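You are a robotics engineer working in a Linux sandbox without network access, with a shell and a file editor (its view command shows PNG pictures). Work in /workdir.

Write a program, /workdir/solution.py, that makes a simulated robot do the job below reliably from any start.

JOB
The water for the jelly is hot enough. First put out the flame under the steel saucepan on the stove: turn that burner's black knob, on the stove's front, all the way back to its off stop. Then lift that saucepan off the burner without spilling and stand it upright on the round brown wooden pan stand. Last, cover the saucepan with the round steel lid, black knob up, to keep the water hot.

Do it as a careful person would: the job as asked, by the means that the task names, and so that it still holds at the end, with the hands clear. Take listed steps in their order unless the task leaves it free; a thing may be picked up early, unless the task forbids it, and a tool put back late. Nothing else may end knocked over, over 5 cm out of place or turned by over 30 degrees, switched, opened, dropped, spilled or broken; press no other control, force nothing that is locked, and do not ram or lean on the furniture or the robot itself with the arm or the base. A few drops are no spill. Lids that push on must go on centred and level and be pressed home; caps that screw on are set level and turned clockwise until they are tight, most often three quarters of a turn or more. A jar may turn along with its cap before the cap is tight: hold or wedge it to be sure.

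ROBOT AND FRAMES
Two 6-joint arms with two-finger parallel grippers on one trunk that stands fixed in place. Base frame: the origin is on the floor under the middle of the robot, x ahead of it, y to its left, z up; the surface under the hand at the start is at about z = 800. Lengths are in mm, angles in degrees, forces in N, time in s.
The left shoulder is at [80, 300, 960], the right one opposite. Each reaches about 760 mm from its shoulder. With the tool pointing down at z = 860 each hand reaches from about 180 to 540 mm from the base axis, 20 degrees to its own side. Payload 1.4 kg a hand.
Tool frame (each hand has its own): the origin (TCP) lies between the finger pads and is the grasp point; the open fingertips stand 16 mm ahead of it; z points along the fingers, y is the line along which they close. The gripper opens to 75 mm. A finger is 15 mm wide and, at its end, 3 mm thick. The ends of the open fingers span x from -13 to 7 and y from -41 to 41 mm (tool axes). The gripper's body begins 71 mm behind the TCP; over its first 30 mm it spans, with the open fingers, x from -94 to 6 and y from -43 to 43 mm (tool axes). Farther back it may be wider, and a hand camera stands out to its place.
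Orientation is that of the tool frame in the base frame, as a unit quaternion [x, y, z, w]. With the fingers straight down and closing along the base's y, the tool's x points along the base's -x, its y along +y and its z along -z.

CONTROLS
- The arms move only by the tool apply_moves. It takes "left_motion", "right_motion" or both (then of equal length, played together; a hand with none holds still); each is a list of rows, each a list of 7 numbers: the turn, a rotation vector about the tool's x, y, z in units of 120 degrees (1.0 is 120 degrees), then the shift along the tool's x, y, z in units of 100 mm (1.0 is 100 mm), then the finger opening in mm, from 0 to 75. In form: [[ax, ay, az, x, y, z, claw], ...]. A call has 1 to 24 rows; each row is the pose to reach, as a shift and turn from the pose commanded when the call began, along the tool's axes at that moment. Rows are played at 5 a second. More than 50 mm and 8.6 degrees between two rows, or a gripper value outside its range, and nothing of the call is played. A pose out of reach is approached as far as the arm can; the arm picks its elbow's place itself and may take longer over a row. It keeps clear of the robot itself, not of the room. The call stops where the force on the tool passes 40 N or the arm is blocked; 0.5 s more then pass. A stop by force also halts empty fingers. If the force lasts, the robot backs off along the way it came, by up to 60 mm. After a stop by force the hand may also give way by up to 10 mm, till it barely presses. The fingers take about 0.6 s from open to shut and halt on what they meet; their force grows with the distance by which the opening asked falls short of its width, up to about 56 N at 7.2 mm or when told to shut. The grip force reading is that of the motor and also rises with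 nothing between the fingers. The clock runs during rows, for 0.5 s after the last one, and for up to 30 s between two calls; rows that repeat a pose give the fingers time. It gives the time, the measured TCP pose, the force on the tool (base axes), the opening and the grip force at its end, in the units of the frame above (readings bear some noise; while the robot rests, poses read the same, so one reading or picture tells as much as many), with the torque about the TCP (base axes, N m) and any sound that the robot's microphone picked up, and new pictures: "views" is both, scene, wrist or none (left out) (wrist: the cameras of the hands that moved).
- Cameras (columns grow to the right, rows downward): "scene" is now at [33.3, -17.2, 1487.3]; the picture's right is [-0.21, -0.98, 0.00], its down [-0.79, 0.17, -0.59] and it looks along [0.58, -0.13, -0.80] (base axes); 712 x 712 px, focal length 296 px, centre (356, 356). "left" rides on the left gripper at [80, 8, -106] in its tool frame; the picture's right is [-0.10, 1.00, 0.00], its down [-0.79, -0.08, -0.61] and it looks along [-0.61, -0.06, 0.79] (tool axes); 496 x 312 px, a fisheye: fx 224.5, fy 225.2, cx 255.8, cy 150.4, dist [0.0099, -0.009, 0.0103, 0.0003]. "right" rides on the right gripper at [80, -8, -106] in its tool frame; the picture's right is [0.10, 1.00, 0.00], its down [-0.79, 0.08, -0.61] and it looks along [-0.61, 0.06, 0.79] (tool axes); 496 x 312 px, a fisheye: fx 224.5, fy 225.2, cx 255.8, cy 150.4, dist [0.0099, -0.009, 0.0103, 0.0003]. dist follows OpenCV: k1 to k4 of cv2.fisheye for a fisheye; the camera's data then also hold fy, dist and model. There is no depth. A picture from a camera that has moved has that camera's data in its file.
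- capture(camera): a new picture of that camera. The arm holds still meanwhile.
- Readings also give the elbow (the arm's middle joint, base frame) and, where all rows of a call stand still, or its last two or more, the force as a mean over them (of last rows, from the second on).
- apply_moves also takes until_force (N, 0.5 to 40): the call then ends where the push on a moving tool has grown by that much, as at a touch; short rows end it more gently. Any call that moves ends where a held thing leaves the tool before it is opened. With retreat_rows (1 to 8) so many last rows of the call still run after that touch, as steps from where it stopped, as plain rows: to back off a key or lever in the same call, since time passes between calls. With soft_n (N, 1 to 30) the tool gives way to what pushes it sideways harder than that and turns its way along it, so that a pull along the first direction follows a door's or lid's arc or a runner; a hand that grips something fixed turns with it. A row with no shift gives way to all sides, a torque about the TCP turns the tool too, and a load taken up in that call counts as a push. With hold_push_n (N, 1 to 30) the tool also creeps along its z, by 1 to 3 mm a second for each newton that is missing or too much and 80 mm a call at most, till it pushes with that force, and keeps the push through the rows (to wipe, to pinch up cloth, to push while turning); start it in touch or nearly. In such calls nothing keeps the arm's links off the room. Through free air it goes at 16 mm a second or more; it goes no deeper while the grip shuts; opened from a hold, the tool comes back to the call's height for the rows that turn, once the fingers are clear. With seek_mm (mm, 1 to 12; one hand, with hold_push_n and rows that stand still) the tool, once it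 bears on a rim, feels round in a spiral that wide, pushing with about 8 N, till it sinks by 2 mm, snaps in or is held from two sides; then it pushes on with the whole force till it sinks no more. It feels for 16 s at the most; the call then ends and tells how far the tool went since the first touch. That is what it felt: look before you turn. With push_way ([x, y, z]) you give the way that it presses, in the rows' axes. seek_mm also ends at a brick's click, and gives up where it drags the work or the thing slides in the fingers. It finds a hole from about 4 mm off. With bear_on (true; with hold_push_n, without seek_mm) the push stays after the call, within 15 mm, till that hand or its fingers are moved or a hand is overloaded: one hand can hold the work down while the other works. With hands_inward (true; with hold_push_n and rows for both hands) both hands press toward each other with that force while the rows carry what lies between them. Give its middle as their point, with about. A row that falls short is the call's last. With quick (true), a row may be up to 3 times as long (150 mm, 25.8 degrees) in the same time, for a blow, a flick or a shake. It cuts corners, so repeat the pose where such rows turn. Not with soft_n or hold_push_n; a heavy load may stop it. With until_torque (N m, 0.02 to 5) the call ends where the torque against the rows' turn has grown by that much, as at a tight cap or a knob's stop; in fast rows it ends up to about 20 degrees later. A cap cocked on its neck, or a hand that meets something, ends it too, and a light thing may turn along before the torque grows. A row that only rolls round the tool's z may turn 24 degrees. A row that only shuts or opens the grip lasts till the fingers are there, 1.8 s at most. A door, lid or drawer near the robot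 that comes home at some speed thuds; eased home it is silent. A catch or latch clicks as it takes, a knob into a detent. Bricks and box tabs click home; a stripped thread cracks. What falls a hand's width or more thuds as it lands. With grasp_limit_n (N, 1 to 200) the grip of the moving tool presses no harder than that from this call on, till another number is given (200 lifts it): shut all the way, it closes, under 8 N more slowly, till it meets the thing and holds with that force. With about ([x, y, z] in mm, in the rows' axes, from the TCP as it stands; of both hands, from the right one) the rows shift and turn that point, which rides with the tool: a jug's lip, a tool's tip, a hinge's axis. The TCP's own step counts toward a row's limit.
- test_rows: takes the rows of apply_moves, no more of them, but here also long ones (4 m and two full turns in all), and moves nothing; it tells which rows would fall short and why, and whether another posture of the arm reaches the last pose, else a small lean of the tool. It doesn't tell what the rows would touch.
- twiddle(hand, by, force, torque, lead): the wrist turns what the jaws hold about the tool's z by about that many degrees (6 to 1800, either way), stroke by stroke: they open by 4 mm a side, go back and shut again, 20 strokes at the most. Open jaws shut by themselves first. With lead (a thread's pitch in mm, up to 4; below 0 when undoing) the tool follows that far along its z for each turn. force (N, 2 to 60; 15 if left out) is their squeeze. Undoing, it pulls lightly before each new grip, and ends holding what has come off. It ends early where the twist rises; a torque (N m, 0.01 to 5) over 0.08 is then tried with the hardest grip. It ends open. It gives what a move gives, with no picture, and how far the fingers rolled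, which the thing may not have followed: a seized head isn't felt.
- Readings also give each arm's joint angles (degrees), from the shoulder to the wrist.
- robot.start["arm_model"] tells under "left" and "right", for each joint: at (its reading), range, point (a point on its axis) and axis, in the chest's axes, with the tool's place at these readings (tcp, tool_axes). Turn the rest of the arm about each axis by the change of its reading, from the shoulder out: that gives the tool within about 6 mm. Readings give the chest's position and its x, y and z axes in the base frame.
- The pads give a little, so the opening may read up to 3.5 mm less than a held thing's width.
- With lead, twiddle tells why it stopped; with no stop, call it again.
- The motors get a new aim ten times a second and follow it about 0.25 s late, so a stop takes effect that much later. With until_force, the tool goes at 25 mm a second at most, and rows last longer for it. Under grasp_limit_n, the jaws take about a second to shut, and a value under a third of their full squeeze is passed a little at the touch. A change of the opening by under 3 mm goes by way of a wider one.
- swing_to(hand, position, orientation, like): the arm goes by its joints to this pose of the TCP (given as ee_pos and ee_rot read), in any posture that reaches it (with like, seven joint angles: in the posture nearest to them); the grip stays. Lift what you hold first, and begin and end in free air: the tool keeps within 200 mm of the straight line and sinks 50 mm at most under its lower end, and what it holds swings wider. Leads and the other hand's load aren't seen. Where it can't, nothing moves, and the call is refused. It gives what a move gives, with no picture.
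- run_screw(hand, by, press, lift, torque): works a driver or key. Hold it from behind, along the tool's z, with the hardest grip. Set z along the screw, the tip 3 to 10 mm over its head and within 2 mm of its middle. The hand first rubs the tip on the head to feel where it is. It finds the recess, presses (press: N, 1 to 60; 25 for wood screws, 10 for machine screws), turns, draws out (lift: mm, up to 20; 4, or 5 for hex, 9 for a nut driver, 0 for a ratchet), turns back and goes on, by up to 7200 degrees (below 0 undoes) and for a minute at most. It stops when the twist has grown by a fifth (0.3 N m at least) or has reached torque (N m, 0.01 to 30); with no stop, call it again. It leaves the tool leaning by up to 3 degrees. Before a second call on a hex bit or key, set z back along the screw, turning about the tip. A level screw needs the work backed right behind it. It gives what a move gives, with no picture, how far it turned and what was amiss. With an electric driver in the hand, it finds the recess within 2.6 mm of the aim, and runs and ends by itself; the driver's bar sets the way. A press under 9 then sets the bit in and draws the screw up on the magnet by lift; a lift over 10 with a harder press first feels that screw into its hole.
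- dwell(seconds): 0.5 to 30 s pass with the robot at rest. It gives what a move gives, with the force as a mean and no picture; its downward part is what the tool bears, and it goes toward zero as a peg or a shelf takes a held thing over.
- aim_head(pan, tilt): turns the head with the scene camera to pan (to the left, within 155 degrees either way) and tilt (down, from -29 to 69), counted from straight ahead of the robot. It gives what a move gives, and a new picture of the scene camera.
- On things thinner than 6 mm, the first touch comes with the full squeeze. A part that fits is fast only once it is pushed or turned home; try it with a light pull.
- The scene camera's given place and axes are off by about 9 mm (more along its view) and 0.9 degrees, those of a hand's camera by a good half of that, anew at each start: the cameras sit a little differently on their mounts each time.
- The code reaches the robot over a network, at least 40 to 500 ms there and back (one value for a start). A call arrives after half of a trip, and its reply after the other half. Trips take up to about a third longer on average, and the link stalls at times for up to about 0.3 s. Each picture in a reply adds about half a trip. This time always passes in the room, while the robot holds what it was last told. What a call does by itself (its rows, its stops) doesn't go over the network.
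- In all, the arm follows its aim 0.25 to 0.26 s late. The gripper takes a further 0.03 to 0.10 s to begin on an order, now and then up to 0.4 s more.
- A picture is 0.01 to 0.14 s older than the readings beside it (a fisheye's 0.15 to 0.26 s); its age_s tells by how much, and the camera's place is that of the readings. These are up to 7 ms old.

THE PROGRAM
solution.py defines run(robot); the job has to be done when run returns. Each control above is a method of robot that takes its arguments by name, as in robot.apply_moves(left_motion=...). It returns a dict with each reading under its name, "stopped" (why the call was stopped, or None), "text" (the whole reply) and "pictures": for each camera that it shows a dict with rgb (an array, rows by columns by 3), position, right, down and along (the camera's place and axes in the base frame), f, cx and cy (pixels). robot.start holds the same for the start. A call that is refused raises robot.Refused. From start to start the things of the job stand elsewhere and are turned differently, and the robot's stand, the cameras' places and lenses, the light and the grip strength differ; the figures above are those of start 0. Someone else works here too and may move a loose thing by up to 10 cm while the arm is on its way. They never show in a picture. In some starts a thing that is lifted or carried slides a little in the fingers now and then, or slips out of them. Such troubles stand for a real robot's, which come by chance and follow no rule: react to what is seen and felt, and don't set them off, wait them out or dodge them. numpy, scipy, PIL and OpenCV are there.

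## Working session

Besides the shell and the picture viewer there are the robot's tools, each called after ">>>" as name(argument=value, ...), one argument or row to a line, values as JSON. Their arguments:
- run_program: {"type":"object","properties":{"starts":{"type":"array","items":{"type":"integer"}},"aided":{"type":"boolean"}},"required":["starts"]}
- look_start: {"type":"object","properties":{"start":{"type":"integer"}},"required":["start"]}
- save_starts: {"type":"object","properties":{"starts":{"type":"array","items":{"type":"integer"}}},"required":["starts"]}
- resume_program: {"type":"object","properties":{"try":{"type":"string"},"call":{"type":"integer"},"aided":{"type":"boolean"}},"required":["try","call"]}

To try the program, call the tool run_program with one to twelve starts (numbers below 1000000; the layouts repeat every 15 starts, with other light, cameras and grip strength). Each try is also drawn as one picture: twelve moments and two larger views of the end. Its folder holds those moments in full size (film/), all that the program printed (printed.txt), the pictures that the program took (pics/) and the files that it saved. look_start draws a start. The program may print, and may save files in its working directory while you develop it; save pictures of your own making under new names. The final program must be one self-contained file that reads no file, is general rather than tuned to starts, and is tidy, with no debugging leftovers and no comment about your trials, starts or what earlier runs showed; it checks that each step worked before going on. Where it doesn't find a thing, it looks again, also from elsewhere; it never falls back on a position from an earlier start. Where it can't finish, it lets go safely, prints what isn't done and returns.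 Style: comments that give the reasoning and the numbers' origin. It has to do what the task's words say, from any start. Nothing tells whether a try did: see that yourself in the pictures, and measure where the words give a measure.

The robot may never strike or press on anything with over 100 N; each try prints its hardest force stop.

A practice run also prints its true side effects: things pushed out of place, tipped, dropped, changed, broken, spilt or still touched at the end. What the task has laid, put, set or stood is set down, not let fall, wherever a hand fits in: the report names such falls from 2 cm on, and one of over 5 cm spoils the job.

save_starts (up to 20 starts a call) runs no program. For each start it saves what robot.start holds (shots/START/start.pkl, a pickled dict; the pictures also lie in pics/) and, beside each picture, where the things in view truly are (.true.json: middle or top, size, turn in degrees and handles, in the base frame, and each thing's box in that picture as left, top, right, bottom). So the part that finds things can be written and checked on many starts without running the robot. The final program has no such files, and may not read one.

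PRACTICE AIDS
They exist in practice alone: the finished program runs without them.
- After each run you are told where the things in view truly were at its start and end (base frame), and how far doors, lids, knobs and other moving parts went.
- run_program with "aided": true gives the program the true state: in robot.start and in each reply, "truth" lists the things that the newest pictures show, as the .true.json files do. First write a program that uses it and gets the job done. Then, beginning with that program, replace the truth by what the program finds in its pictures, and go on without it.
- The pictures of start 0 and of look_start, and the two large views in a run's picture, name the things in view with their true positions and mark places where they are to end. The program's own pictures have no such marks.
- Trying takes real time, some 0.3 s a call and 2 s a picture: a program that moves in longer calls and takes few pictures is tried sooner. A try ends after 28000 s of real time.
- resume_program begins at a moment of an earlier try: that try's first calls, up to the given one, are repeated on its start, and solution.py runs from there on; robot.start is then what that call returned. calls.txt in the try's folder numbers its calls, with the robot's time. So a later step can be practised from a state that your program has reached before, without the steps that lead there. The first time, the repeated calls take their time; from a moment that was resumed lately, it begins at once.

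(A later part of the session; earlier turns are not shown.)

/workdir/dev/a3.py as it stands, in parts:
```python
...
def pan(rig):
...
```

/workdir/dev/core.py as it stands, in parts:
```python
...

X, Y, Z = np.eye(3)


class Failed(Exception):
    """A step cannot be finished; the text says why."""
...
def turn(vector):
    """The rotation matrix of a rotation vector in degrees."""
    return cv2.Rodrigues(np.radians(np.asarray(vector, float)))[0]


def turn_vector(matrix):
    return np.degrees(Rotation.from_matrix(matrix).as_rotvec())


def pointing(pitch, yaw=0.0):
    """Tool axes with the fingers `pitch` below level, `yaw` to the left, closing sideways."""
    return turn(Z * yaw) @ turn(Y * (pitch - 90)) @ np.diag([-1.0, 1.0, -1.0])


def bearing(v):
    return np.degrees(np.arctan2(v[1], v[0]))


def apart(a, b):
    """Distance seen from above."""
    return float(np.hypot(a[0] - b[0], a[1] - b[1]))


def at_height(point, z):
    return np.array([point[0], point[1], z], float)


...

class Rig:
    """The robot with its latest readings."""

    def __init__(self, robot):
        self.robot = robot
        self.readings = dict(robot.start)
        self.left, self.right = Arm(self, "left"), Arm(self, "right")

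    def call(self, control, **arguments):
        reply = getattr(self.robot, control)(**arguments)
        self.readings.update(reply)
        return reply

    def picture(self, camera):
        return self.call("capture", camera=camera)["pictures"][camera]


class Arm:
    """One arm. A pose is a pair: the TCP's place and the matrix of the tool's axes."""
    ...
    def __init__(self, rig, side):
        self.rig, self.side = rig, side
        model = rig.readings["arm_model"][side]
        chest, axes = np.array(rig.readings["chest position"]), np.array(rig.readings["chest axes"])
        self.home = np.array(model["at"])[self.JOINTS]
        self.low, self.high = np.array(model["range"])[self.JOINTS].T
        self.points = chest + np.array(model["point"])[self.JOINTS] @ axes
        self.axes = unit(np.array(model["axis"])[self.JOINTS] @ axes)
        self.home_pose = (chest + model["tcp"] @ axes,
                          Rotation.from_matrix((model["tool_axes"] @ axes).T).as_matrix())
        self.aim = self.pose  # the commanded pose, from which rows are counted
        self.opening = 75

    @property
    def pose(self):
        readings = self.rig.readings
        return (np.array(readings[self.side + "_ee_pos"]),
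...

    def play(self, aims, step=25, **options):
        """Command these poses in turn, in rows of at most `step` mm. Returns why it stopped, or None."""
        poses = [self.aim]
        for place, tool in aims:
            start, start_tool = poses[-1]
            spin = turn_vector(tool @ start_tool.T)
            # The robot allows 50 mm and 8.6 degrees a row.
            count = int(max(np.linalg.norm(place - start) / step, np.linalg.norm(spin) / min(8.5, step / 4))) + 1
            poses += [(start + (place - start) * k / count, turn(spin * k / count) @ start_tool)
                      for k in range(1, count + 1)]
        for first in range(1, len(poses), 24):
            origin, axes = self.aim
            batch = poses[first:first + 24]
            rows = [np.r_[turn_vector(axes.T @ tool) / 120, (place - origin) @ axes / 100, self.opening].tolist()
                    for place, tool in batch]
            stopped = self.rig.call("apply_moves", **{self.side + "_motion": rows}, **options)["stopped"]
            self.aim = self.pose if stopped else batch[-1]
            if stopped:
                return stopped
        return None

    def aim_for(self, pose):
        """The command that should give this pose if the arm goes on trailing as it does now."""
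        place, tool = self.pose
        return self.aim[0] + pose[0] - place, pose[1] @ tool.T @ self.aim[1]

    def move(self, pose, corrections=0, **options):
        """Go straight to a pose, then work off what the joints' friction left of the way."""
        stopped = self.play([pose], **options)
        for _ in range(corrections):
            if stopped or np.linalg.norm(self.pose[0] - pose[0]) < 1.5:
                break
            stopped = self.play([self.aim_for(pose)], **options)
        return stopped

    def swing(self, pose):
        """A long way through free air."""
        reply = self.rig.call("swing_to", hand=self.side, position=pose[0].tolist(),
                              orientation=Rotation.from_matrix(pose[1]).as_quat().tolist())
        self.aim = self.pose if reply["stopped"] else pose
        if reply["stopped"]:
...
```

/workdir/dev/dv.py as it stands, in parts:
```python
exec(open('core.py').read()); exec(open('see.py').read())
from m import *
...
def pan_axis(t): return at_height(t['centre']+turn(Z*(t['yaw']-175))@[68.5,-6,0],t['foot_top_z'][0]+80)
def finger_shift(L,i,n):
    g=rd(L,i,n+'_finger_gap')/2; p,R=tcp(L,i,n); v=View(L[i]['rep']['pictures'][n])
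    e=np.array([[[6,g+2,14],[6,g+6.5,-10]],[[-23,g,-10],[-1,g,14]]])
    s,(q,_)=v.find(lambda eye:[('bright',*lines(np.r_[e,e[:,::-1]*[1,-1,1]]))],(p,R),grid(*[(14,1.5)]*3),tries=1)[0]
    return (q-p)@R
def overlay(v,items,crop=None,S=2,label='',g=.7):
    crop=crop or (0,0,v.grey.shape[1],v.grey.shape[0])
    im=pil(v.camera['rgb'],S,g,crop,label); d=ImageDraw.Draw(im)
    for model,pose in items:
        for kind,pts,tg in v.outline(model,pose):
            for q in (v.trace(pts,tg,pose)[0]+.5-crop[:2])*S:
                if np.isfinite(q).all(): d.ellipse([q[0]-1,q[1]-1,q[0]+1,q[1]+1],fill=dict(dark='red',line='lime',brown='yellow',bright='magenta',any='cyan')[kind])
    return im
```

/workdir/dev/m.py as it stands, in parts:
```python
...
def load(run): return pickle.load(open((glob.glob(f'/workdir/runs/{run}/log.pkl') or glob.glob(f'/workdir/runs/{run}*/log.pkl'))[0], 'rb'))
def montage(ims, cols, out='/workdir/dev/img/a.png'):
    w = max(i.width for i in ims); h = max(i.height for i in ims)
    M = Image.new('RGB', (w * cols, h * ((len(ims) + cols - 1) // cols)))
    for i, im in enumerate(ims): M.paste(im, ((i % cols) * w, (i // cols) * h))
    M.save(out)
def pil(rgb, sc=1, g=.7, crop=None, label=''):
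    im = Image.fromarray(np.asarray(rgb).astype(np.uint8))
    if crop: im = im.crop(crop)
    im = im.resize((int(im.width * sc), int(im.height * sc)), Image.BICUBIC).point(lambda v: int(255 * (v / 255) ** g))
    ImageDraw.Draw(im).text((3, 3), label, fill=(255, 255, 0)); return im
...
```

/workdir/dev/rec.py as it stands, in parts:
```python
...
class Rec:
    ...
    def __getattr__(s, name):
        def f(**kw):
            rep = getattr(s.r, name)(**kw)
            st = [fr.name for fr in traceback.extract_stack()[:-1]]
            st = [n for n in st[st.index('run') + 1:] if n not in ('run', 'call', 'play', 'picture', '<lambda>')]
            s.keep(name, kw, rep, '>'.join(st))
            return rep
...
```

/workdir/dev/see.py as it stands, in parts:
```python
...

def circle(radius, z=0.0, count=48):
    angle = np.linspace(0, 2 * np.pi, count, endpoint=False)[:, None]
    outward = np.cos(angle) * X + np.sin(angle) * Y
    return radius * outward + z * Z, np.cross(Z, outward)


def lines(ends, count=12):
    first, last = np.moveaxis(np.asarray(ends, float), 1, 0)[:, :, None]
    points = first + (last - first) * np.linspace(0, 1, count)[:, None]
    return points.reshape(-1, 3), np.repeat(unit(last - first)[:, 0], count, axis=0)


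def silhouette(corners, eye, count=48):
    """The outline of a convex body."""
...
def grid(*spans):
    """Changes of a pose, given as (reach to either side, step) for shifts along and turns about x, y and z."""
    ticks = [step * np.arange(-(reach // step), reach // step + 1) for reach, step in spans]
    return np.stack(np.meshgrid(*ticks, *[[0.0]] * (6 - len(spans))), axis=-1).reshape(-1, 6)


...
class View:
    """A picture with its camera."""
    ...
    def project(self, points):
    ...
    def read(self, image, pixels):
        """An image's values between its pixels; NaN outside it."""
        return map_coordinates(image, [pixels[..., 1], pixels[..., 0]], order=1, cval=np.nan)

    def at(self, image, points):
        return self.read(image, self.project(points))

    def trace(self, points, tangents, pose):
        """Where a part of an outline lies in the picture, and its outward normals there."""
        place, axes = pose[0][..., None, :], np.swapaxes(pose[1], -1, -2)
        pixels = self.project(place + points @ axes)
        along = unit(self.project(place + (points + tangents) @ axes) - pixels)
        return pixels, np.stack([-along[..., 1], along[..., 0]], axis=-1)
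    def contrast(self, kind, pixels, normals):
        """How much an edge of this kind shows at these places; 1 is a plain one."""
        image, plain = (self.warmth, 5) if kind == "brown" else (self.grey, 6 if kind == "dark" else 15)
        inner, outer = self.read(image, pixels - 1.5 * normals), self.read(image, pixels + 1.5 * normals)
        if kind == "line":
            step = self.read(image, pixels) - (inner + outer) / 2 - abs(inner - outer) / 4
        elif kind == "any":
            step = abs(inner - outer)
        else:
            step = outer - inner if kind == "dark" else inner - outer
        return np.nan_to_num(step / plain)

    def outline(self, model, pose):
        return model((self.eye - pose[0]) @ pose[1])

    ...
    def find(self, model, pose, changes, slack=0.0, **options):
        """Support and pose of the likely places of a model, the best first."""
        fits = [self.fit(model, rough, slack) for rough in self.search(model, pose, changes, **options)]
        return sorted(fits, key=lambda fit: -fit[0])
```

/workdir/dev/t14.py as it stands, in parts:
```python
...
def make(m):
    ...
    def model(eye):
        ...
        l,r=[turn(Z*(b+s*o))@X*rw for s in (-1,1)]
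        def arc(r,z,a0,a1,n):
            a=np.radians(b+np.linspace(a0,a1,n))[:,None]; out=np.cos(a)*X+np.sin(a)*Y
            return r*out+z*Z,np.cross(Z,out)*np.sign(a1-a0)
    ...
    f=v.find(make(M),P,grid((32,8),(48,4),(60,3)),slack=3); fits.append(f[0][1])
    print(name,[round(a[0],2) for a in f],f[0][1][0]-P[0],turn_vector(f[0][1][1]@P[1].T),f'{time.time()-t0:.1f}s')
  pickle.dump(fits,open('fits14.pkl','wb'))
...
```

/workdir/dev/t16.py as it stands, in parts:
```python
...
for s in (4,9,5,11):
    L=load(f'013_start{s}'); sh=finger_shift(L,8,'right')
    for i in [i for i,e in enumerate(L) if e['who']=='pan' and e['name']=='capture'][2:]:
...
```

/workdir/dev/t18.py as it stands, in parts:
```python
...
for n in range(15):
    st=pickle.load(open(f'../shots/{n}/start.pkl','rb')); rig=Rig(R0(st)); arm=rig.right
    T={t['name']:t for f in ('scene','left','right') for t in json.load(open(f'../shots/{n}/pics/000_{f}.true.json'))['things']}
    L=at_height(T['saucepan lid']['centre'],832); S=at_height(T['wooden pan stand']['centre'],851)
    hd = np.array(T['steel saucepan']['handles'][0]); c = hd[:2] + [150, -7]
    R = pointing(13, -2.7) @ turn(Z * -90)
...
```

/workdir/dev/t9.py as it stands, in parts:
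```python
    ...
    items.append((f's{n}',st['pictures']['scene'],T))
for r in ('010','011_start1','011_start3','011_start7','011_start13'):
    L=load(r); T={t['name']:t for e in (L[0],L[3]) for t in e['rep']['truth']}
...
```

```bash
cd /workdir/dev; for r in 010_start0 011_start1 011_start7 011_start13; do echo $r; grep -A1 -E "^(lift|low|down) " ../runs/$r/dev.txt | grep -v '^--' | sed "s/steel saucepan//; s/'handles.*//" | cut -c1-170; done; cat > t19.py <<'E'
exec(open('dv.py').read())
import json
def ring(kind,r,z=0): return lambda eye:[(kind,*circle(r,z))]
items=[]
for n in range(20):
    st=pickle.load(open(f'../shots/{n}/start.pkl','rb'))
    T={t['name']:t for f in ('scene','left','right') for t in json.load(open(f'../shots/{n}/pics/000_{f}.true.json'))['things']}
    items.append((f's{n}',st['pictures']['scene'],T))
for r,i in [(r,3) for r in ('010','011_start1','011_start3','011_start7','011_start13')]+[(f'013_start{s}',13) for s in (2,4,5,9,11)]:
    L=load(r); T={t['name']:t for e in (L[0],L[i]) for t in e['rep']['truth']}
    items.append((r[-3:],L[i]['rep']['pictures']['scene'],T))
def feats(v,p,r):
    def med(img,radii,z=0): return np.nanmedian(v.at(img,np.concatenate([p+circle(k,z)[0] for k in radii])))
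    gi,go,gk=med(v.grey,(.5*r,.8*r)),med(v.grey,(1.2*r,)),med(v.grey,(4,8),29)
    inner=v.at(v.warmth,np.concatenate([p+circle(k*r)[0] for k in (.2,.4,.6,.8)]))
    return f'in/out {gi/go:.1f} knob/in {gk/gi:.2f} w {np.nanmedian(inner)-med(v.warmth,(1.2*r,)):3.0f} w15 {np.nanpercentile(inner,15)-med(v.warmth,(1.2*r,)):3.0f}'
for name,p,T in items[::2]:
    v=View(p); t0=time.time(); out=name+' '
    for kind,rad,z,key in (('brown',73,813,'wooden pan stand'),('bright',79,802,'saucepan lid')):
        tr=np.array(T[key]['centre']); seen=[]
        for sup,(pl,_) in v.find(ring(kind,rad),(np.array([440,0,z]),np.eye(3)),grid((200,4),(600,4)),tries=4,distance=40):
            sc=(z-v.eye[2])/(pl[2]-v.eye[2]); pl=v.eye+(pl-v.eye)*sc
            if sup>.4: out+=f'\n   {kind} {"OK " if apart(pl,tr)<45 else "xx "} {sup:.2f} s={sc:.2f} {feats(v,pl,rad)}'
    print(out,f'{time.time()-t0:.1f}s')
E
python3 t19.py 2>&1 | grep -v Warn
```

```text
010_start0
lift err [ 4.2 -2.9 -5.9] [-2.   0.7 -2.8] com [402.8 150.  998.6] lag [ 0.3 -2.1 -2.9 -7.2 -8.1  1.3]
        {'centre': [387.0, 86.0, 1016.0], 'tilt': 4, 'yaw': -99.0, 'foot_top_z': [947.0, 1085.0], 
low err [ 5.5 -1.2 -0.9] [-2.2  0.6 -2.7] com [404.  151.6 904.2] lag [ 0.1 -1.7 -1.9 -8.5 -8.2  1.4]
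        {'centre': [388.0, 88.0, 922.0], 'tilt': 4, 'yaw': -99.0, 'foot_top_z': [853.0, 991.0], 
down err [ 3.8 -1.2 -2. ] [-1.2  1.3 -1.9] com [399.5 153.  845.5] lag [ 0.2  0.5 -0.1 -1.2 -1.8 -0.7]
        {'centre': [388.0, 90.0, 870.0], 'tilt': 0, 'yaw': -99.0, 'foot_top_z': [812.0, 929.0], 
011_start1
lift err [  0.5  -1.1 -12.1] [-1.4  3.2 -2.2] com [350.8 -21.  990.7] lag [ -0.2  -1.4  -3.3  -5.6 -10.    0.4]
        {'centre': [323.0, -71.0, 997.0], 'tilt': 6, 'yaw': -119.0, 'foot_top_z': [924.0, 1069.0], 
low err [ 3.1 -1.5 -6.3] [-1.5  1.9 -2. ] com [354.2 -21.3 898.9] lag [ -0.1  -1.3  -1.9  -5.6 -10.    0.5]
        {'centre': [327.0, -71.0, 905.0], 'tilt': 6, 'yaw': -120.0, 'foot_top_z': [832.0, 978.0], 
down err [ 2.8 -0.5  5.8] [ 1.3  1.2 -0.2] com [350.3 -15.7 858.4] lag [ 0.3  0.3  0.5  0.   0.8 -2.4]
        {'centre': [328.0, -65.0, 871.0], 'tilt': 2, 'yaw': -119.0, 'foot_top_z': [808.0, 933.0], 
011_start7
lift err [ 2.2 -2.5 -4.3] [-2.   0.7 -2.5] com [ 416.9  226.3 1000.5] lag [ 0.2 -2.1 -3.5 -6.7 -7.9  1.2]
        {'centre': [423.0, 168.0, 1014.0], 'tilt': 4, 'yaw': -86.0, 'foot_top_z': [946.0, 1083.0], 
low err [ 5.1 -0.4  0.2] [-1.9  0.6 -2.6] com [420.1 228.5 906.2] lag [ 0.1 -2.4 -2.1 -7.5 -8.   1.1]
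        {'centre': [426.0, 170.0, 920.0], 'tilt': 4, 'yaw': -86.0, 'foot_top_z': [852.0, 988.0], 
down err [ 5.8 -0.7  1.3] [-0.8  0.2 -1.6] com [418.6 229.5 850.1] lag [ 0.3  0.5  0.3 -1.  -1.5 -0.3]
        {'centre': [427.0, 172.0, 870.0], 'tilt': 0, 'yaw': -86.0, 'foot_top_z': [813.0, 928.0], 
011_start13
lift err [ 4.5 -3.  -5.1] [-2.   0.4 -3. ] com [455.7 192.  999.5] lag [ 0.3 -2.2 -3.5 -6.8 -7.9  1.6]
        {'centre': [453.0, 124.0, 1017.0], 'tilt': 4, 'yaw': -94.0, 'foot_top_z': [948.0, 1086.0], 
low err [ 7.6 -0.1 -0.4] [-1.9  0.3 -3. ] com [458.9 195.1 905.5] lag [ 0.1 -2.5 -1.9 -7.5 -7.9  1.4]
        {'centre': [456.0, 127.0, 923.0], 'tilt': 4, 'yaw': -94.0, 'foot_top_z': [855.0, 991.0], 
down err [ 6.5 -1.2 -1.7] [-1.2  0.  -2.3] com [456.4 195.  846.2] lag [ 0.2  0.4 -0.1 -0.8 -2.3  0. ]
        {'centre': [456.0, 128.0, 870.0], 'tilt': 0, 'yaw': -94.0, 'foot_top_z': [813.0, 928.0], 
s0 
   brown xx  0.88 s=1.13 in/out 6.4 knob/in 0.30 w   8 w15   7
   brown OK  0.69 s=1.02 in/out 1.2 knob/in 1.07 w   6 w15   5
   brown xx  0.41 s=0.94 in/out 1.4 knob/in 1.09 w   4 w15   1
   bright OK  1.00 s=1.03 in/out 5.7 knob/in 0.30 w   8 w15   7
   bright xx  0.80 s=1.04 in/out 6.2 knob/in 1.08 w   1 w15   0 0.5s
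s2 
   brown OK  0.76 s=1.00 in/out 1.8 knob/in 1.10 w   7 w15   6
   brown xx  0.52 s=1.01 in/out 1.0 knob/in 1.06 w  20 w15  17
   brown xx  0.50 s=1.00 in/out 0.9 knob/in 0.98 w   7 w15   6
   brown xx  0.41 s=1.03 in/out 1.0 knob/in 1.06 w   6 w15   3
   bright OK  1.00 s=1.01 in/out 5.8 knob/in 0.30 w   4 w15   3 0.5s
s4 
   brown OK  0.90 s=1.01 in/out 2.0 knob/in 1.00 w  15 w15  12
   brown xx  0.66 s=1.01 in/out 1.7 knob/in 1.27 w  22 w15  12
   brown xx  0.55 s=0.98 in/out 2.6 knob/in 1.19 w  22 w15  11
   brown xx  0.44 s=0.95 in/out 1.8 knob/in 1.07 w   5 w15   4
   bright OK  0.96 s=1.02 in/out 5.2 knob/in 0.25 w   7 w15   6
   bright xx  0.95 s=0.91 in/out 2.0 knob/in 1.01 w  14 w15  12
   bright xx  0.49 s=1.02 in/out 1.5 knob/in 1.09 w   3 w15   3 0.5s
s6 
   brown OK  0.74 s=1.01 in/out 1.7 knob/in 0.97 w   9 w15   6
   brown xx  0.53 s=0.91 in/out 1.8 knob/in 1.16 w  23 w15   3
   brown xx  0.40 s=1.04 in/out 0.8 knob/in 0.93 w  14 w15  -1
   bright OK  1.00 s=1.02 in/out 5.4 knob/in 0.33 w   7 w15   5
   bright xx  0.80 s=1.03 in/out 6.4 knob/in 1.10 w   2 w15   2
   bright xx  0.47 s=0.99 in/out 2.8 knob/in 1.25 w  17 w15   1 0.5s
s8 
   brown OK  0.74 s=1.01 in/out 1.7 knob/in 1.09 w   9 w15   7
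   brown xx  0.52 s=0.94 in/out 3.1 knob/in 0.90 w  20 w15   3
   brown xx  0.43 s=0.99 in/out 2.6 knob/in 2.63 w  19 w15  -1
   brown xx  0.40 s=0.97 in/out 1.1 knob/in 1.07 w   7 w15   1
   bright OK  1.00 s=1.02 in/out 5.1 knob/in 0.32 w   7 w15   6
   bright xx  0.61 s=1.01 in/out 5.5 knob/in 1.63 w   2 w15  -1
   bright xx  0.46 s=1.02 in/out 1.6 knob/in 1.09 w   2 w15   2 0.5s
s10 
   brown OK  0.75 s=1.01 in/out 1.3 knob/in 0.76 w   5 w15   2
   brown xx  0.74 s=1.13 in/out 6.5 knob/in 0.25 w   6 w15   5
   brown xx  0.60 s=1.00 in/out 2.7 knob/in 1.48 w  22 w15  13
   bright OK  1.00 s=1.03 in/out 5.8 knob/in 0.25 w   6 w15   5
   bright xx  0.44 s=0.92 in/out 1.3 knob/in 1.04 w   3 w15   2 0.5s
s12 
   brown xx  0.79 s=1.11 in/out 5.3 knob/in 0.31 w   7 w15   6
   brown OK  0.73 s=1.02 in/out 1.6 knob/in 1.08 w   8 w15   6
   brown xx  0.72 s=0.93 in/out 2.9 knob/in 1.06 w  20 w15  10
   brown xx  0.66 s=0.92 in/out 2.3 knob/in 2.70 w  20 w15   7
   bright OK  1.00 s=1.01 in/out 5.1 knob/in 0.30 w   7 w15   6
   bright xx  0.67 s=0.90 in/out 1.6 knob/in 1.08 w   8 w15   6
   bright xx  0.47 s=1.00 in/out 1.7 knob/in 1.04 w   3 w15   0
   bright xx  0.46 s=1.00 in/out 1.4 knob/in 1.12 w   3 w15   2 0.5s
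s14 
   brown OK  0.70 s=0.98 in/out 1.5 knob/in 0.95 w   7 w15   5
   brown xx  0.46 s=0.96 in/out 1.5 knob/in 1.05 w  19 w15   4
   brown xx  0.45 s=0.99 in/out 2.7 knob/in 2.52 w  18 w15  -3
   bright OK  0.96 s=1.01 in/out 5.3 knob/in 0.24 w   7 w15   7
   bright xx  0.54 s=1.00 in/out 5.6 knob/in 1.64 w   5 w15   2 0.5s
s16 
   brown OK  0.92 s=1.02 in/out 2.2 knob/in 0.95 w  13 w15  10
   brown xx  0.67 s=0.93 in/out 2.6 knob/in 1.05 w  20 w15   6
   brown xx  0.63 s=0.89 in/out 2.8 knob/in 0.88 w  21 w15   9
   bright OK  1.00 s=1.02 in/out 5.3 knob/in 0.29 w   6 w15   6
   bright xx  0.95 s=0.92 in/out 2.1 knob/in 0.96 w  12 w15  10
   bright xx  0.45 s=1.01 in/out 1.5 knob/in 1.09 w   3 w15   2 0.5s
s18 
   brown OK  0.67 s=1.00 in/out 1.6 knob/in 1.05 w   9 w15   6
   bright OK  1.00 s=1.01 in/out 4.8 knob/in 0.51 w   1 w15  -4
   bright xx  0.48 s=0.99 in/out 1.4 knob/in 1.04 w   1 w15  -1
   bright xx  0.47 s=1.01 in/out 1.6 knob/in 0.87 w   2 w15   1 0.5s
010 
   brown xx  0.69 s=1.04 in/out 1.3 knob/in 0.50 w  16 w15   8
   brown OK  0.68 s=1.01 in/out 1.3 knob/in 1.08 w   7 w15   5
   brown xx  0.61 s=1.04 in/out 1.2 knob/in 1.26 w  25 w15   9
   brown xx  0.53 s=1.02 in/out 1.3 knob/in 0.70 w  24 w15  14
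   bright OK  1.00 s=1.03 in/out 5.7 knob/in 0.29 w   8 w15   7
   bright xx  0.82 s=1.04 in/out 6.3 knob/in 1.05 w   1 w15   1 0.5s
rt3 
   brown OK  0.78 s=1.00 in/out 1.7 knob/in 1.03 w   8 w15   6
   brown xx  0.66 s=1.01 in/out 1.3 knob/in 0.54 w  21 w15  12
   bright OK  1.00 s=0.99 in/out 4.4 knob/in 0.54 w  -2 w15  -4
   bright xx  0.75 s=1.02 in/out 5.5 knob/in 1.35 w   2 w15  -1
   bright xx  0.51 s=1.01 in/out 1.4 knob/in 1.11 w  -3 w15 -19 0.5s
t13 
   brown OK  0.78 s=0.97 in/out 1.8 knob/in 0.94 w   8 w15   6
   brown xx  0.49 s=0.92 in/out 2.6 knob/in 1.25 w  26 w15   7
   brown xx  0.41 s=1.00 in/out 0.9 knob/in 1.06 w   9 w15   6
   bright OK  1.00 s=0.97 in/out 5.4 knob/in 0.35 w  -1 w15  -2 0.5s
rt4 
   brown OK  0.93 s=1.02 in/out 2.1 knob/in 0.99 w  16 w15  13
   brown xx  0.73 s=1.12 in/out 1.4 knob/in 0.99 w  12 w15   9
   brown xx  0.72 s=0.99 in/out 1.4 knob/in 0.88 w  17 w15  12
   brown xx  0.60 s=1.12 in/out 5.8 knob/in 1.21 w   6 w15   3
   bright OK  1.00 s=1.01 in/out 6.1 knob/in 0.28 w   6 w15   6
   bright xx  0.96 s=0.92 in/out 2.0 knob/in 0.99 w  16 w15  13
   bright xx  0.49 s=0.97 in/out 1.4 knob/in 0.90 w  -3 w15 -12 0.5s
rt9 
   brown xx  0.67 s=1.06 in/out 1.2 knob/in 0.47 w  19 w15  10
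   brown OK  0.63 s=1.01 in/out 1.2 knob/in 1.03 w   5 w15   3
   brown xx  0.56 s=0.96 in/out 1.6 knob/in 1.09 w  25 w15  10
   brown xx  0.45 s=0.97 in/out 1.0 knob/in 0.82 w  21 w15  -1
   bright OK  1.00 s=1.01 in/out 5.6 knob/in 0.35 w   3 w15   1
   bright xx  0.80 s=1.03 in/out 6.2 knob/in 1.26 w   2 w15  -2
   bright xx  0.44 s=1.05 in/out 1.2 knob/in 1.04 w   6 w15   3 0.5s
```

```bash
cd /workdir/dev; python3 - <<'E'
s=open('core.py').read()
s=s.replace('''        self.left, self.right = Arm(self, "left"), Arm(self, "right")
''','''        self.left, self.right = Arm(self, "left"), Arm(self, "right")
        self.arms = self.left, self.right
        self.head = None
''')
s=s.replace('''    def picture(self, camera):
        return self.call("capture", camera=camera)["pictures"][camera]
''','''    def look(self):
        return View(self.call("capture", camera="scene")["pictures"]["scene"])

    def survey(self, **finders):
        """Find these things in one picture of the head's camera, from other angles if need be."""
        for head in (self.head or HEAD_POSES[0], *HEAD_POSES):
            if head == self.head:
                view = self.look()
            else:
                view = View(self.call("aim_head", pan=head[0], tilt=head[1])["pictures"]["scene"])
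                self.head = head
            found = {name: find(view) for name, find in finders.items()}
            missing = [name for name in found if found[name] is None]
            if not missing:
                return view, *found.values()
        raise Failed(f"the {missing[0]} is not to be seen")
''')
s=s.replace('''class Rig:''','''HEAD_POSES = (0, 50), (20, 56), (-20, 56), (0, 40)  # pan and tilt; the first shows the whole counter


class Rig:''')
s=s.replace('''        self.opening = 75

''','''        self.opening = 75
        self.parked = False
        self.eye_error = np.zeros(3)  # of the hand camera's given place, in tool axes

''')
a=s.index('    def play(')
s=s[:a]+'''    def play(self, aims, step=25, **options):
        """Command these poses in turn, in rows of at most `step` mm. A stop raises Failed."""
        self.parked = False
        poses = [self.aim]
        for place, tool in aims:
            start, start_tool = poses[-1]
            spin = turn_vector(tool @ start_tool.T)
            # The robot allows 50 mm and 8.6 degrees a row.
            count = int(max(np.linalg.norm(place - start) / step, np.linalg.norm(spin) / min(8.5, step / 4))) + 1
            poses += [(start + (place - start) * k / count, turn(spin * k / count) @ start_tool)
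                      for k in range(1, count + 1)]
        for first in range(1, len(poses), 24):
            origin, axes = self.aim
            batch = poses[first:first + 24]
            rows = [np.r_[turn_vector(axes.T @ tool) / 120, (place - origin) @ axes / 100, self.opening].tolist()
                    for place, tool in batch]
            self.arrive(self.rig.call("apply_moves", **{self.side + "_motion": rows}, **options), batch[-1])

    def arrive(self, reply, aim):
        self.aim = self.pose if reply["stopped"] else aim
        if reply["stopped"]:
            raise Failed(f"the {self.side} arm {reply['stopped']}")

    def move(self, *poses, within=np.inf, step=25):
        """Go straight through these poses, allowing for how the soft joints trail their command now.

        Friction changes that lag on the way, so what is left beyond `within` mm is worked off.
        """
        for _ in range(3):
            place, tool = self.pose
            self.play([(self.aim[0] + p - place, r @ tool.T @ self.aim[1]) for p, r in poses], step)
            poses = poses[-1:]
            if np.linalg.norm(self.pose[0] - poses[0][0]) < within:
                break

    def swing(self, pose):
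        """A long way through free air."""
        self.parked = False
        self.arrive(self.rig.call("swing_to", hand=self.side, position=pose[0].tolist(),
                                  orientation=Rotation.from_matrix(pose[1]).as_quat().tolist()), pose)

    def grip(self, opening, force=200):
        self.opening = opening
        self.play([self.aim] * 3, grasp_limit_n=force)
        return self.gap

    def back_off(self, distance, up=0):
        """Draw the fingers back the way they point, and then rise."""
        place, tool = self.pose
        place = place - distance * tool[:, 2]
        self.move((place, tool), (place + up * Z, tool))

    def park(self):
        """Out to its own side, 200 mm above the counter, where it hides nothing from the head."""
        self.swing((np.array([270, 510 * self.sign, COUNTER + 200]), pointing(65, 45 * self.sign)))
        self.parked = True

    def look(self):
        picture = self.rig.call("capture", camera=self.side)["pictures"][self.side]
        return View(picture, self.pose[1] @ self.eye_error)
'''
s=s.replace('''        self.rig, self.side = rig, side
''','''        self.rig, self.side, self.sign = rig, side, 1 if side == "left" else -1
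''')
s=s.replace("X, Y, Z = np.eye(3)\n","X, Y, Z = UPRIGHT = np.eye(3)\nCOUNTER = 800\n")
s=s.replace('''def bearing(v):''','''def leaning(normal, start=Z):
    """The least turn that takes `start` to `normal`."""
    axis = np.cross(start, normal)
    return turn(axis / (np.linalg.norm(axis) + 1e-12) * angle_between(start, normal))


def angle_between(a, b):
    return float(np.degrees(np.arctan2(np.linalg.norm(np.cross(a, b)), a @ b)))


def bearing(v):''')
open('core.py','w').write(s)

s=open('see.py').read()
a=s.index('def circle('); b=s.index('def lines(')
s=s[:a]+'''def arc(radius, z=0.0, first=0.0, last=360.0, count=48):
    """A level circle, or its part from one bearing to another."""
    angle = np.radians(np.linspace(first, last, count, endpoint=False))[:, None]
    outward = np.cos(angle) * X + np.sin(angle) * Y
    return radius * outward + z * Z, np.cross(Z, outward) * np.sign(last - first)


'''+s[b:]
a=s.index('        image, plain = '); b=s.index('    def outline(')
s=s[:a]+'''        image = self.warmth if kind == "brown" else self.grey
        inner, outer = self.read(image, pixels - 1.5 * normals), self.read(image, pixels + 1.5 * normals)
        if kind == "line":  # brighter than both sides, and more than a mere step between them
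            inner, outer = self.read(image, pixels), (inner + outer) / 2 + abs(inner - outer) / 4
        return np.nan_to_num((inner - outer) / PLAIN_STEP[kind])

'''+s[b:]
s=s.replace('''def arc(''','''# The step from outside to inside that makes a plain edge: grey levels, for "brown" per cent of warmth.
PLAIN_STEP = {"bright": 15, "line": 15, "dark": -6, "black": -15, "brown": 5}


def arc(''')
s=s.replace('''        return self.read(image, self.project(points))
''','''        return self.read(image, self.project(points))

    def rings(self, image, centre, *radii):
        """An image's values on level circles, as far as they are in view."""
        values = self.at(image, np.concatenate([centre + arc(radius)[0] for radius in radii]))
        return np.nan_to_num(values, nan=np.nanmedian(values) if np.isfinite(values).any() else 1.0)
''')
open('see.py','w').write(s)
s=open('dv.py').read()
s=s.replace("exec(open('see.py').read())","exec(open('see.py').read()); exec(open('things.py').read())")
a=s.index("    e=np.array([[[6"); b=s.index("    return (q-p)@R")
s=s[:a]+"    s,(q,_)=v.find(fingers_model(2*g),(p,R),grid(*[(14,1.5)]*3),tries=1)[0]\n"+s[b:]
s=s.replace("any='cyan'","black='cyan'")
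open('dv.py','w').write(s)
s=open('rec.py').read()
s=s.replace("'picture', '<lambda>'","'look', 'arrive', '<lambda>'")
open('rec.py','w').write(s)
E
cat > things.py <<'E'


# ---------------------------------------------------------------- the things
#
# The sizes are those of this kitchen's things, measured in the cameras' pictures.

BURNER_TOP, STAND_TOP = COUNTER + 112, COUNTER + 13
KNOB_HEIGHT, KNOB_BEFORE_BURNER = COUNTER + 56, 180
KNOB_AXES = np.c_[-Y, Z, -X]  # z out of the stove's front

# The pan's frame: the origin in the middle of its rim, x toward the handle, z up.
PAN_HEIGHT = 80
PAN_WEIGHT, PAN_WEIGHT_AT = 8.4, np.array([8, 0, -42])  # N with the water, from the joints' sag
HANDLE_MIDDLE, HANDLE_AXES = np.array([150, 0, 14]), turn(Y * -14)

# The lid's frame: the origin in the middle of its knob's head, z up.
LID_RADIUS, LID_EDGE = 78, -26
LID_ON_COUNTER, LID_OVER_RIM = COUNTER + 28, 26


def handle_points(along, across=0.0, up=0.0):
    return HANDLE_MIDDLE + np.stack(np.broadcast_arrays(along, across, up), axis=-1) @ HANDLE_AXES.T


def handle_line(pan):
    """Points along the middle of the handle, in the base frame."""
    return pan[0] + handle_points(np.arange(-75, 61, 15)) @ pan[1].T


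def ring_model(kind, radius, z=0.0):
    return lambda eye: [(kind, *arc(radius, z))]


def fingers_model(gap):
    """The lower and upper edge of each finger's tip, in the tool frame."""
    y = gap / 2
    edges = np.array([[[6, y + 6.5, -10], [6, y + 2, 14]], [[-1, y, 14], [-23, y, -10]]])
    return lambda eye: [("black", *lines(np.r_[edges, edges[:, ::-1] * [1, -1, 1]]))]


def pan_body_model(eye):
    """The pan from beside its handle: far rim, wall under the near rim, copper foot and both flanks."""
    near = bearing(eye)
    left, right = (turn(Z * (near + side * np.degrees(np.arccos(66 / np.hypot(*eye[:2]))))) @ X * 66
                   for side in (-1, 1))
    return [("line", *arc(72, 0, near + 85, near + 290, 16)),
            ("dark", *arc(72, -2, near + 10, near - 75, 12)),
            ("brown", *arc(60, -67, near + 60, near - 68, 16)),
            ("dark", *lines([[left - 8 * Z, left - 55 * Z], [right - 55 * Z, right - 20 * Z]], 8))]


def pan_model(eye):
    """With the handle, a rounded bar that narrows at its end. That end tells the most, so it counts extra."""
    around = np.radians(np.arange(15, 360, 30))
    across, up = (np.sign(part) * abs(part) ** 0.5 / 2 for part in (np.cos(around), np.sin(around)))
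    corners = np.concatenate([handle_points(along, width * across, thickness * up)
                              for along, width, thickness in ((-55, 28, 13.5), (45, 30, 13.7), (60, 20, 11.6))])
    end = lines([[handle_points(60, 9.5, -4), handle_points(60, 9.5, 4)]], 10)
    return pan_body_model(eye) + [("dark", *silhouette(corners, eye)), ("black", *end)]


# ---------------------------------------------------------------- seen from the head
#
# These places are up to 30 mm off, but alike for things that lie near each other.

def round_things(view, model, height, around=None, reach=130, least=0.55):
    """Places of level circles at this height, near a place or on the whole counter, the plainest first."""
    start, shifts = (450, 0), grid((190, 4), (520, 4))
    if around is not None:
        start, shifts = around, grid((reach, 4), (reach, 4))
    for support, (place, _) in view.find(model, (at_height(start, height), UPRIGHT), shifts, tries=8, distance=30):
        # The fit takes the distance from the size; the known height tells it better and checks the size.
        scale = (height - view.eye[2]) / (place[2] - view.eye[2])
        if support > least and abs(scale - 1) < 0.07:
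            yield view.eye + (place - view.eye) * scale


def find_rim(view, foot, around, reach=130):
    return next(round_things(view, ring_model("line", 72), foot + PAN_HEIGHT, around, reach), None)


def find_pan_on_burner(view):
    return find_rim(view, BURNER_TOP, (750, 0), 450)


def find_stand(view, around=None):
    """Warmer in colour than the counter, and even inside, which a plate of fruit is not."""
    for place in round_things(view, ring_model("brown", 73), STAND_TOP, around, least=0.45):
        dark, light = np.percentile(view.rings(view.grey, place, 5, 20, 40, 60), (5, 95))
        cold, warm = np.percentile(view.rings(view.warmth, place, 5, 20, 40, 60), (10, 90))
        outside = np.median(view.rings(view.warmth, place, 90))
        if light < 2.2 * dark and warm - cold < 12 and (warm + cold) / 2 > outside + 2.5:
            return place
    return None


def find_lid(view, height=LID_ON_COUNTER, around=None):
    """A bright disc with a dark knob over its middle. Gives the knob's place."""
    for place in round_things(view, ring_model("bright", LID_RADIUS + 1), height + LID_EDGE, around):
        knob, steel = place - LID_EDGE * Z, np.percentile(view.rings(view.grey, place, 40, 60), 25)
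        if np.median(view.rings(view.grey, knob, 4, 8)) < 0.7 * steel > np.median(view.rings(view.grey, place, 95)):
            return knob
    return None


def is_bare(view, points):
    """Whether the counter shows no edge at these points: the steepest slope there, in grey levels a pixel."""
    colours = cv2.GaussianBlur(view.rgb, (0, 0), 1.2)
    slope = np.hypot(*np.gradient(colours, axis=(0, 1))).max(axis=2)
    return view.at(slope, points) < 4


# ---------------------------------------------------------------- seen from a hand
#
# These poses share the errors of the arm's readings, so they are right for the hand that saw them.

def see(arm, name, finder):
    """Look with a hand's camera; if the thing does not show, once more from further back."""
    for last in (False, True):
        view = arm.look()
        pose = finder(view)
        if pose is not None:
            return view, pose
        if not last:
            arm.back_off(30)
    raise Failed(f"the {arm.side} hand does not see the {name}")


def best_pose(fits, least):
    support, pose = fits[0]
    note('      fit', [round(f[0], 2) for f in fits])  #DEV
    return pose if support > least else None


def see_knob(arm, guess):
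    """The middle of the knob's round base, and how many degrees its pointer is from off (straight down)."""
    view, (centre, _) = see(arm, "knob", lambda view: best_pose(view.find(
        ring_model("dark", 22.5), (guess, KNOB_AXES), grid((60, 2.5), (40, 2.5), (36, 12)), distance=15), 0.72))
    angles = np.arange(-32, 144)
    spin = np.radians(angles)[:, None, None]
    rays = np.linspace(16.5, 21, 6)[:, None] * (-Z * np.cos(spin) - Y * np.sin(spin))
    light = view.at(view.grey, centre + rays).mean(axis=1)
    # The pointer is a thin pale mark: brighter than the knob 12 degrees to either side.
    peak = np.nan_to_num(light[12:-12] - np.maximum(light[:-24], light[24:]))
    note('      knob', centre - TRUTH.get('left burner knob', {}).get('centre', centre), angles[12 + peak.argmax()], round(peak.max()), 'true', TRUTH.get('left burner knob', {}).get('now'))  #DEV
    return centre, angles[12 + peak.argmax()] if peak.max() > 5 else None


def see_pan(arm, guess):
    def finder(view):
        _, body = view.find(pan_body_model, guess, grid((36, 12), (48, 4), (60, 3)), slack=3)[0]
        turns = grid((0, 1), (0, 1), (0, 1), (3, 3), (6, 0.5), (20, 1))
        return best_pose(view.find(pan_model, body, turns, slack=3, distance=3), 0.58)

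    return see(arm, "pan's handle", finder)


def flame_shows(view, pan):
    """Whether the gap under the near half of the pan's foot is deep blue."""
    near = bearing((view.eye - pan[0]) @ pan[1])
    gap = np.concatenate([arc(55, -PAN_HEIGHT - depth, near - 60, near + 60)[0] for depth in (4, 8, 12)])
    note('      flame', np.mean(view.at(view.warmth, pan[0] + gap @ pan[1].T) < -28))  #DEV
    return np.mean(view.at(view.warmth, pan[0] + gap @ pan[1].T) < -28) > 0.2


def see_level(arm, name, model, guess):
    """A round thing that lies about level below the hand."""
    return see(arm, name, lambda view: best_pose(
        view.find(model, guess, grid((60, 4), (60, 4), (30, 10)), slack=6), 0.55))[1]


LID_MODEL = ring_model("bright", LID_RADIUS, LID_EDGE)
RIM_MODEL = ring_model("bright", 73.5)


def see_lid_in_hand(arm, held):
    """The lid's pose in the tool frame. Gripped by its round knob, it can tip and slide."""
    place, tool = arm.pose
    guess = place + tool @ held[0], tool @ held[1]
    changes = grid((8, 4), (8, 4), (8, 4), (28, 4), (28, 4))
    lid = best_pose(arm.look().find(LID_MODEL, guess, changes, slack=6, distance=8), 0.5)
    if lid is None or arm.gap < 10:
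        raise Failed("the lid has slipped out of the fingers")
    return (lid[0] - place) @ tool, tool.T @ lid[1]
E
cat > t20.py <<'E'
exec(open('dv.py').read())
import json
note=lambda *a:None; TRUTH={}
items=[]
for n in range(20):
    st=pickle.load(open(f'../shots/{n}/start.pkl','rb'))
    T={t['name']:t for f in ('scene','left','right') for t in json.load(open(f'../shots/{n}/pics/000_{f}.true.json'))['things']}
    items.append((f's{n}',st['pictures']['scene'],T))
for r,i in [(r,3) for r in ('010','011_start1','011_start3','011_start7','011_start13')]+[(f'013_start{s}',13) for s in (2,4,5,9,11)]:
    L=load(r); T={t['name']:t for e in (L[0],L[i]) for t in e['rep']['truth']}
    items.append((r[-3:],L[i]['rep']['pictures']['scene'],T))
ims=[]
for name,p,T in items:
    v=View(p); t0=time.time(); out=name+' '
    for f,tr in ((find_stand,T['wooden pan stand']['centre']),(find_lid,T['saucepan lid']['centre']),(find_pan_on_burner,pan_axis(T['steel saucepan']))):
        pl=f(v); out+=f' | {None if pl is None else (pl-tr)[:2].round()}'
        if f is find_stand and pl is not None:
            d,l=np.percentile(v.rings(v.grey,pl,5,20,40,60),(5,95)); c,w=np.percentile(v.rings(v.warmth,pl,5,20,40,60),(10,90))
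            out+=f' {l/d:.1f} {w-c:.0f} {(w+c)/2-np.median(v.rings(v.warmth,pl,90)):.0f}'
    print(out,f'{time.time()-t0:.1f}s')
    if name[0]!='s':
        g=np.stack(np.meshgrid(np.arange(450,-450,-2.),np.arange(620,180,-2.)),-1); P=np.stack([g[...,1],g[...,0],0*g[...,0]+800],-1)
        im=np.stack([np.nan_to_num(v.at(v.rgb[...,c],P)) for c in range(3)],-1); im[~is_bare(v,P),0]=255
        ims.append(pil(im,1,.6,None,name))
montage(ims,4)
E
rm -f img/a.png; python3 t20.py
```

```text
s0  | [-15.   4.] 1.2 4 6 | [-5. -2.] | [5. 4.] 1.1s
s1  | [  8. -11.] 1.3 5 12 | [ 15. -13.] | [12. -7.] 1.2s
s2  | [-6.  0.] 1.5 5 7 | [-1.  0.] | [1. 1.] 1.3s
s3  | None | [-0.  6.] | [-16.   4.] 2.3s
s4  | [11.  4.] 1.3 5 14 | [17.  2.] | [18.  9.] 1.2s
s5  | [-4. -4.] 1.3 5 12 | [ 3. -8.] | [4. 5.] 1.2s
s6  | [-4. -3.] 1.7 5 9 | [ 3. -4.] | [ 6. -3.] 1.2s
s7  | [ 2. -2.] 1.7 4 7 | [10. -7.] | [26. -1.] 1.2s
s8  | [ 1. -6.] 1.3 4 9 | [ 6. -7.] | [ 7. -4.] 1.2s
s9  | [-12.  -5.] 1.2 4 5 | [-6. -6.] | [-3. -3.] 1.5s
s10  | [21. 11.] 1.8 5 5 | [33.  8.] | [43. 13.] 1.4s
s11  | [ 7. -2.] 1.9 5 6 | [ 9. -9.] | [29. -8.] 1.1s
s12  | [ 3. 21.] 1.3 4 8 | [ 7. 20.] | [ 9. 19.] 1.1s
s13  | [ -6. -16.] 1.4 5 8 | [ 1. -8.] | [-292.  460.] 1.3s
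s14  | [ 1. -8.] 1.2 5 7 | [ 5. -5.] | [-2. -5.] 1.1s
s15  | [-7. 14.] 1.2 5 6 | [-2. 17.] | [-10.  18.] 1.2s
s16  | [6. 2.] 1.3 5 13 | [12. -0.] | [19.  2.] 1.2s
s17  | [6. 5.] 1.6 5 6 | [ 4. 10.] | [-13.   7.] 1.4s
s18  | [6. 6.] 2.0 6 9 | [14. 12.] | [12. 16.] 1.2s
s19  | [ -2. -22.] 1.3 5 14 | [ -0. -21.] | [ -7. -24.] 1.2s
010  | [-14.   0.] 1.2 4 7 | [-5. -6.] | [ 6. -1.] 1.3s
rt1  | [11. -9.] 1.3 5 14 | [ 18. -11.] | [17. -5.] 1.2s
rt3  | [ 3. -5.] 1.4 4 8 | None | [-8.  1.] 1.2s
rt7  | [ 3. -1.] 1.3 4 6 | [11. -5.] | [28.  1.] 1.2s
t13  | [ -7. -16.] 1.3 5 9 | [ 1. -7.] | [-295.  461.] 1.2s
rt2  | [-5.  1.] 1.3 6 9 | [-1.  1.] | [-282.  452.] 1.1s
rt4  | [10.  7.] 1.3 5 15 | [16.  5.] | [16. 12.] 1.1s
rt5  | [-5. -4.] 1.3 5 12 | [ 3. -8.] | [3. 5.] 1.2s
rt9  | [-13.  -3.] 1.2 5 5 | [-7. -3.] | [-4. -0.] 1.1s
t11  | [3. 0.] 1.3 4 5 | [ 4. -6.] | [22. -4.] 1.1s
```

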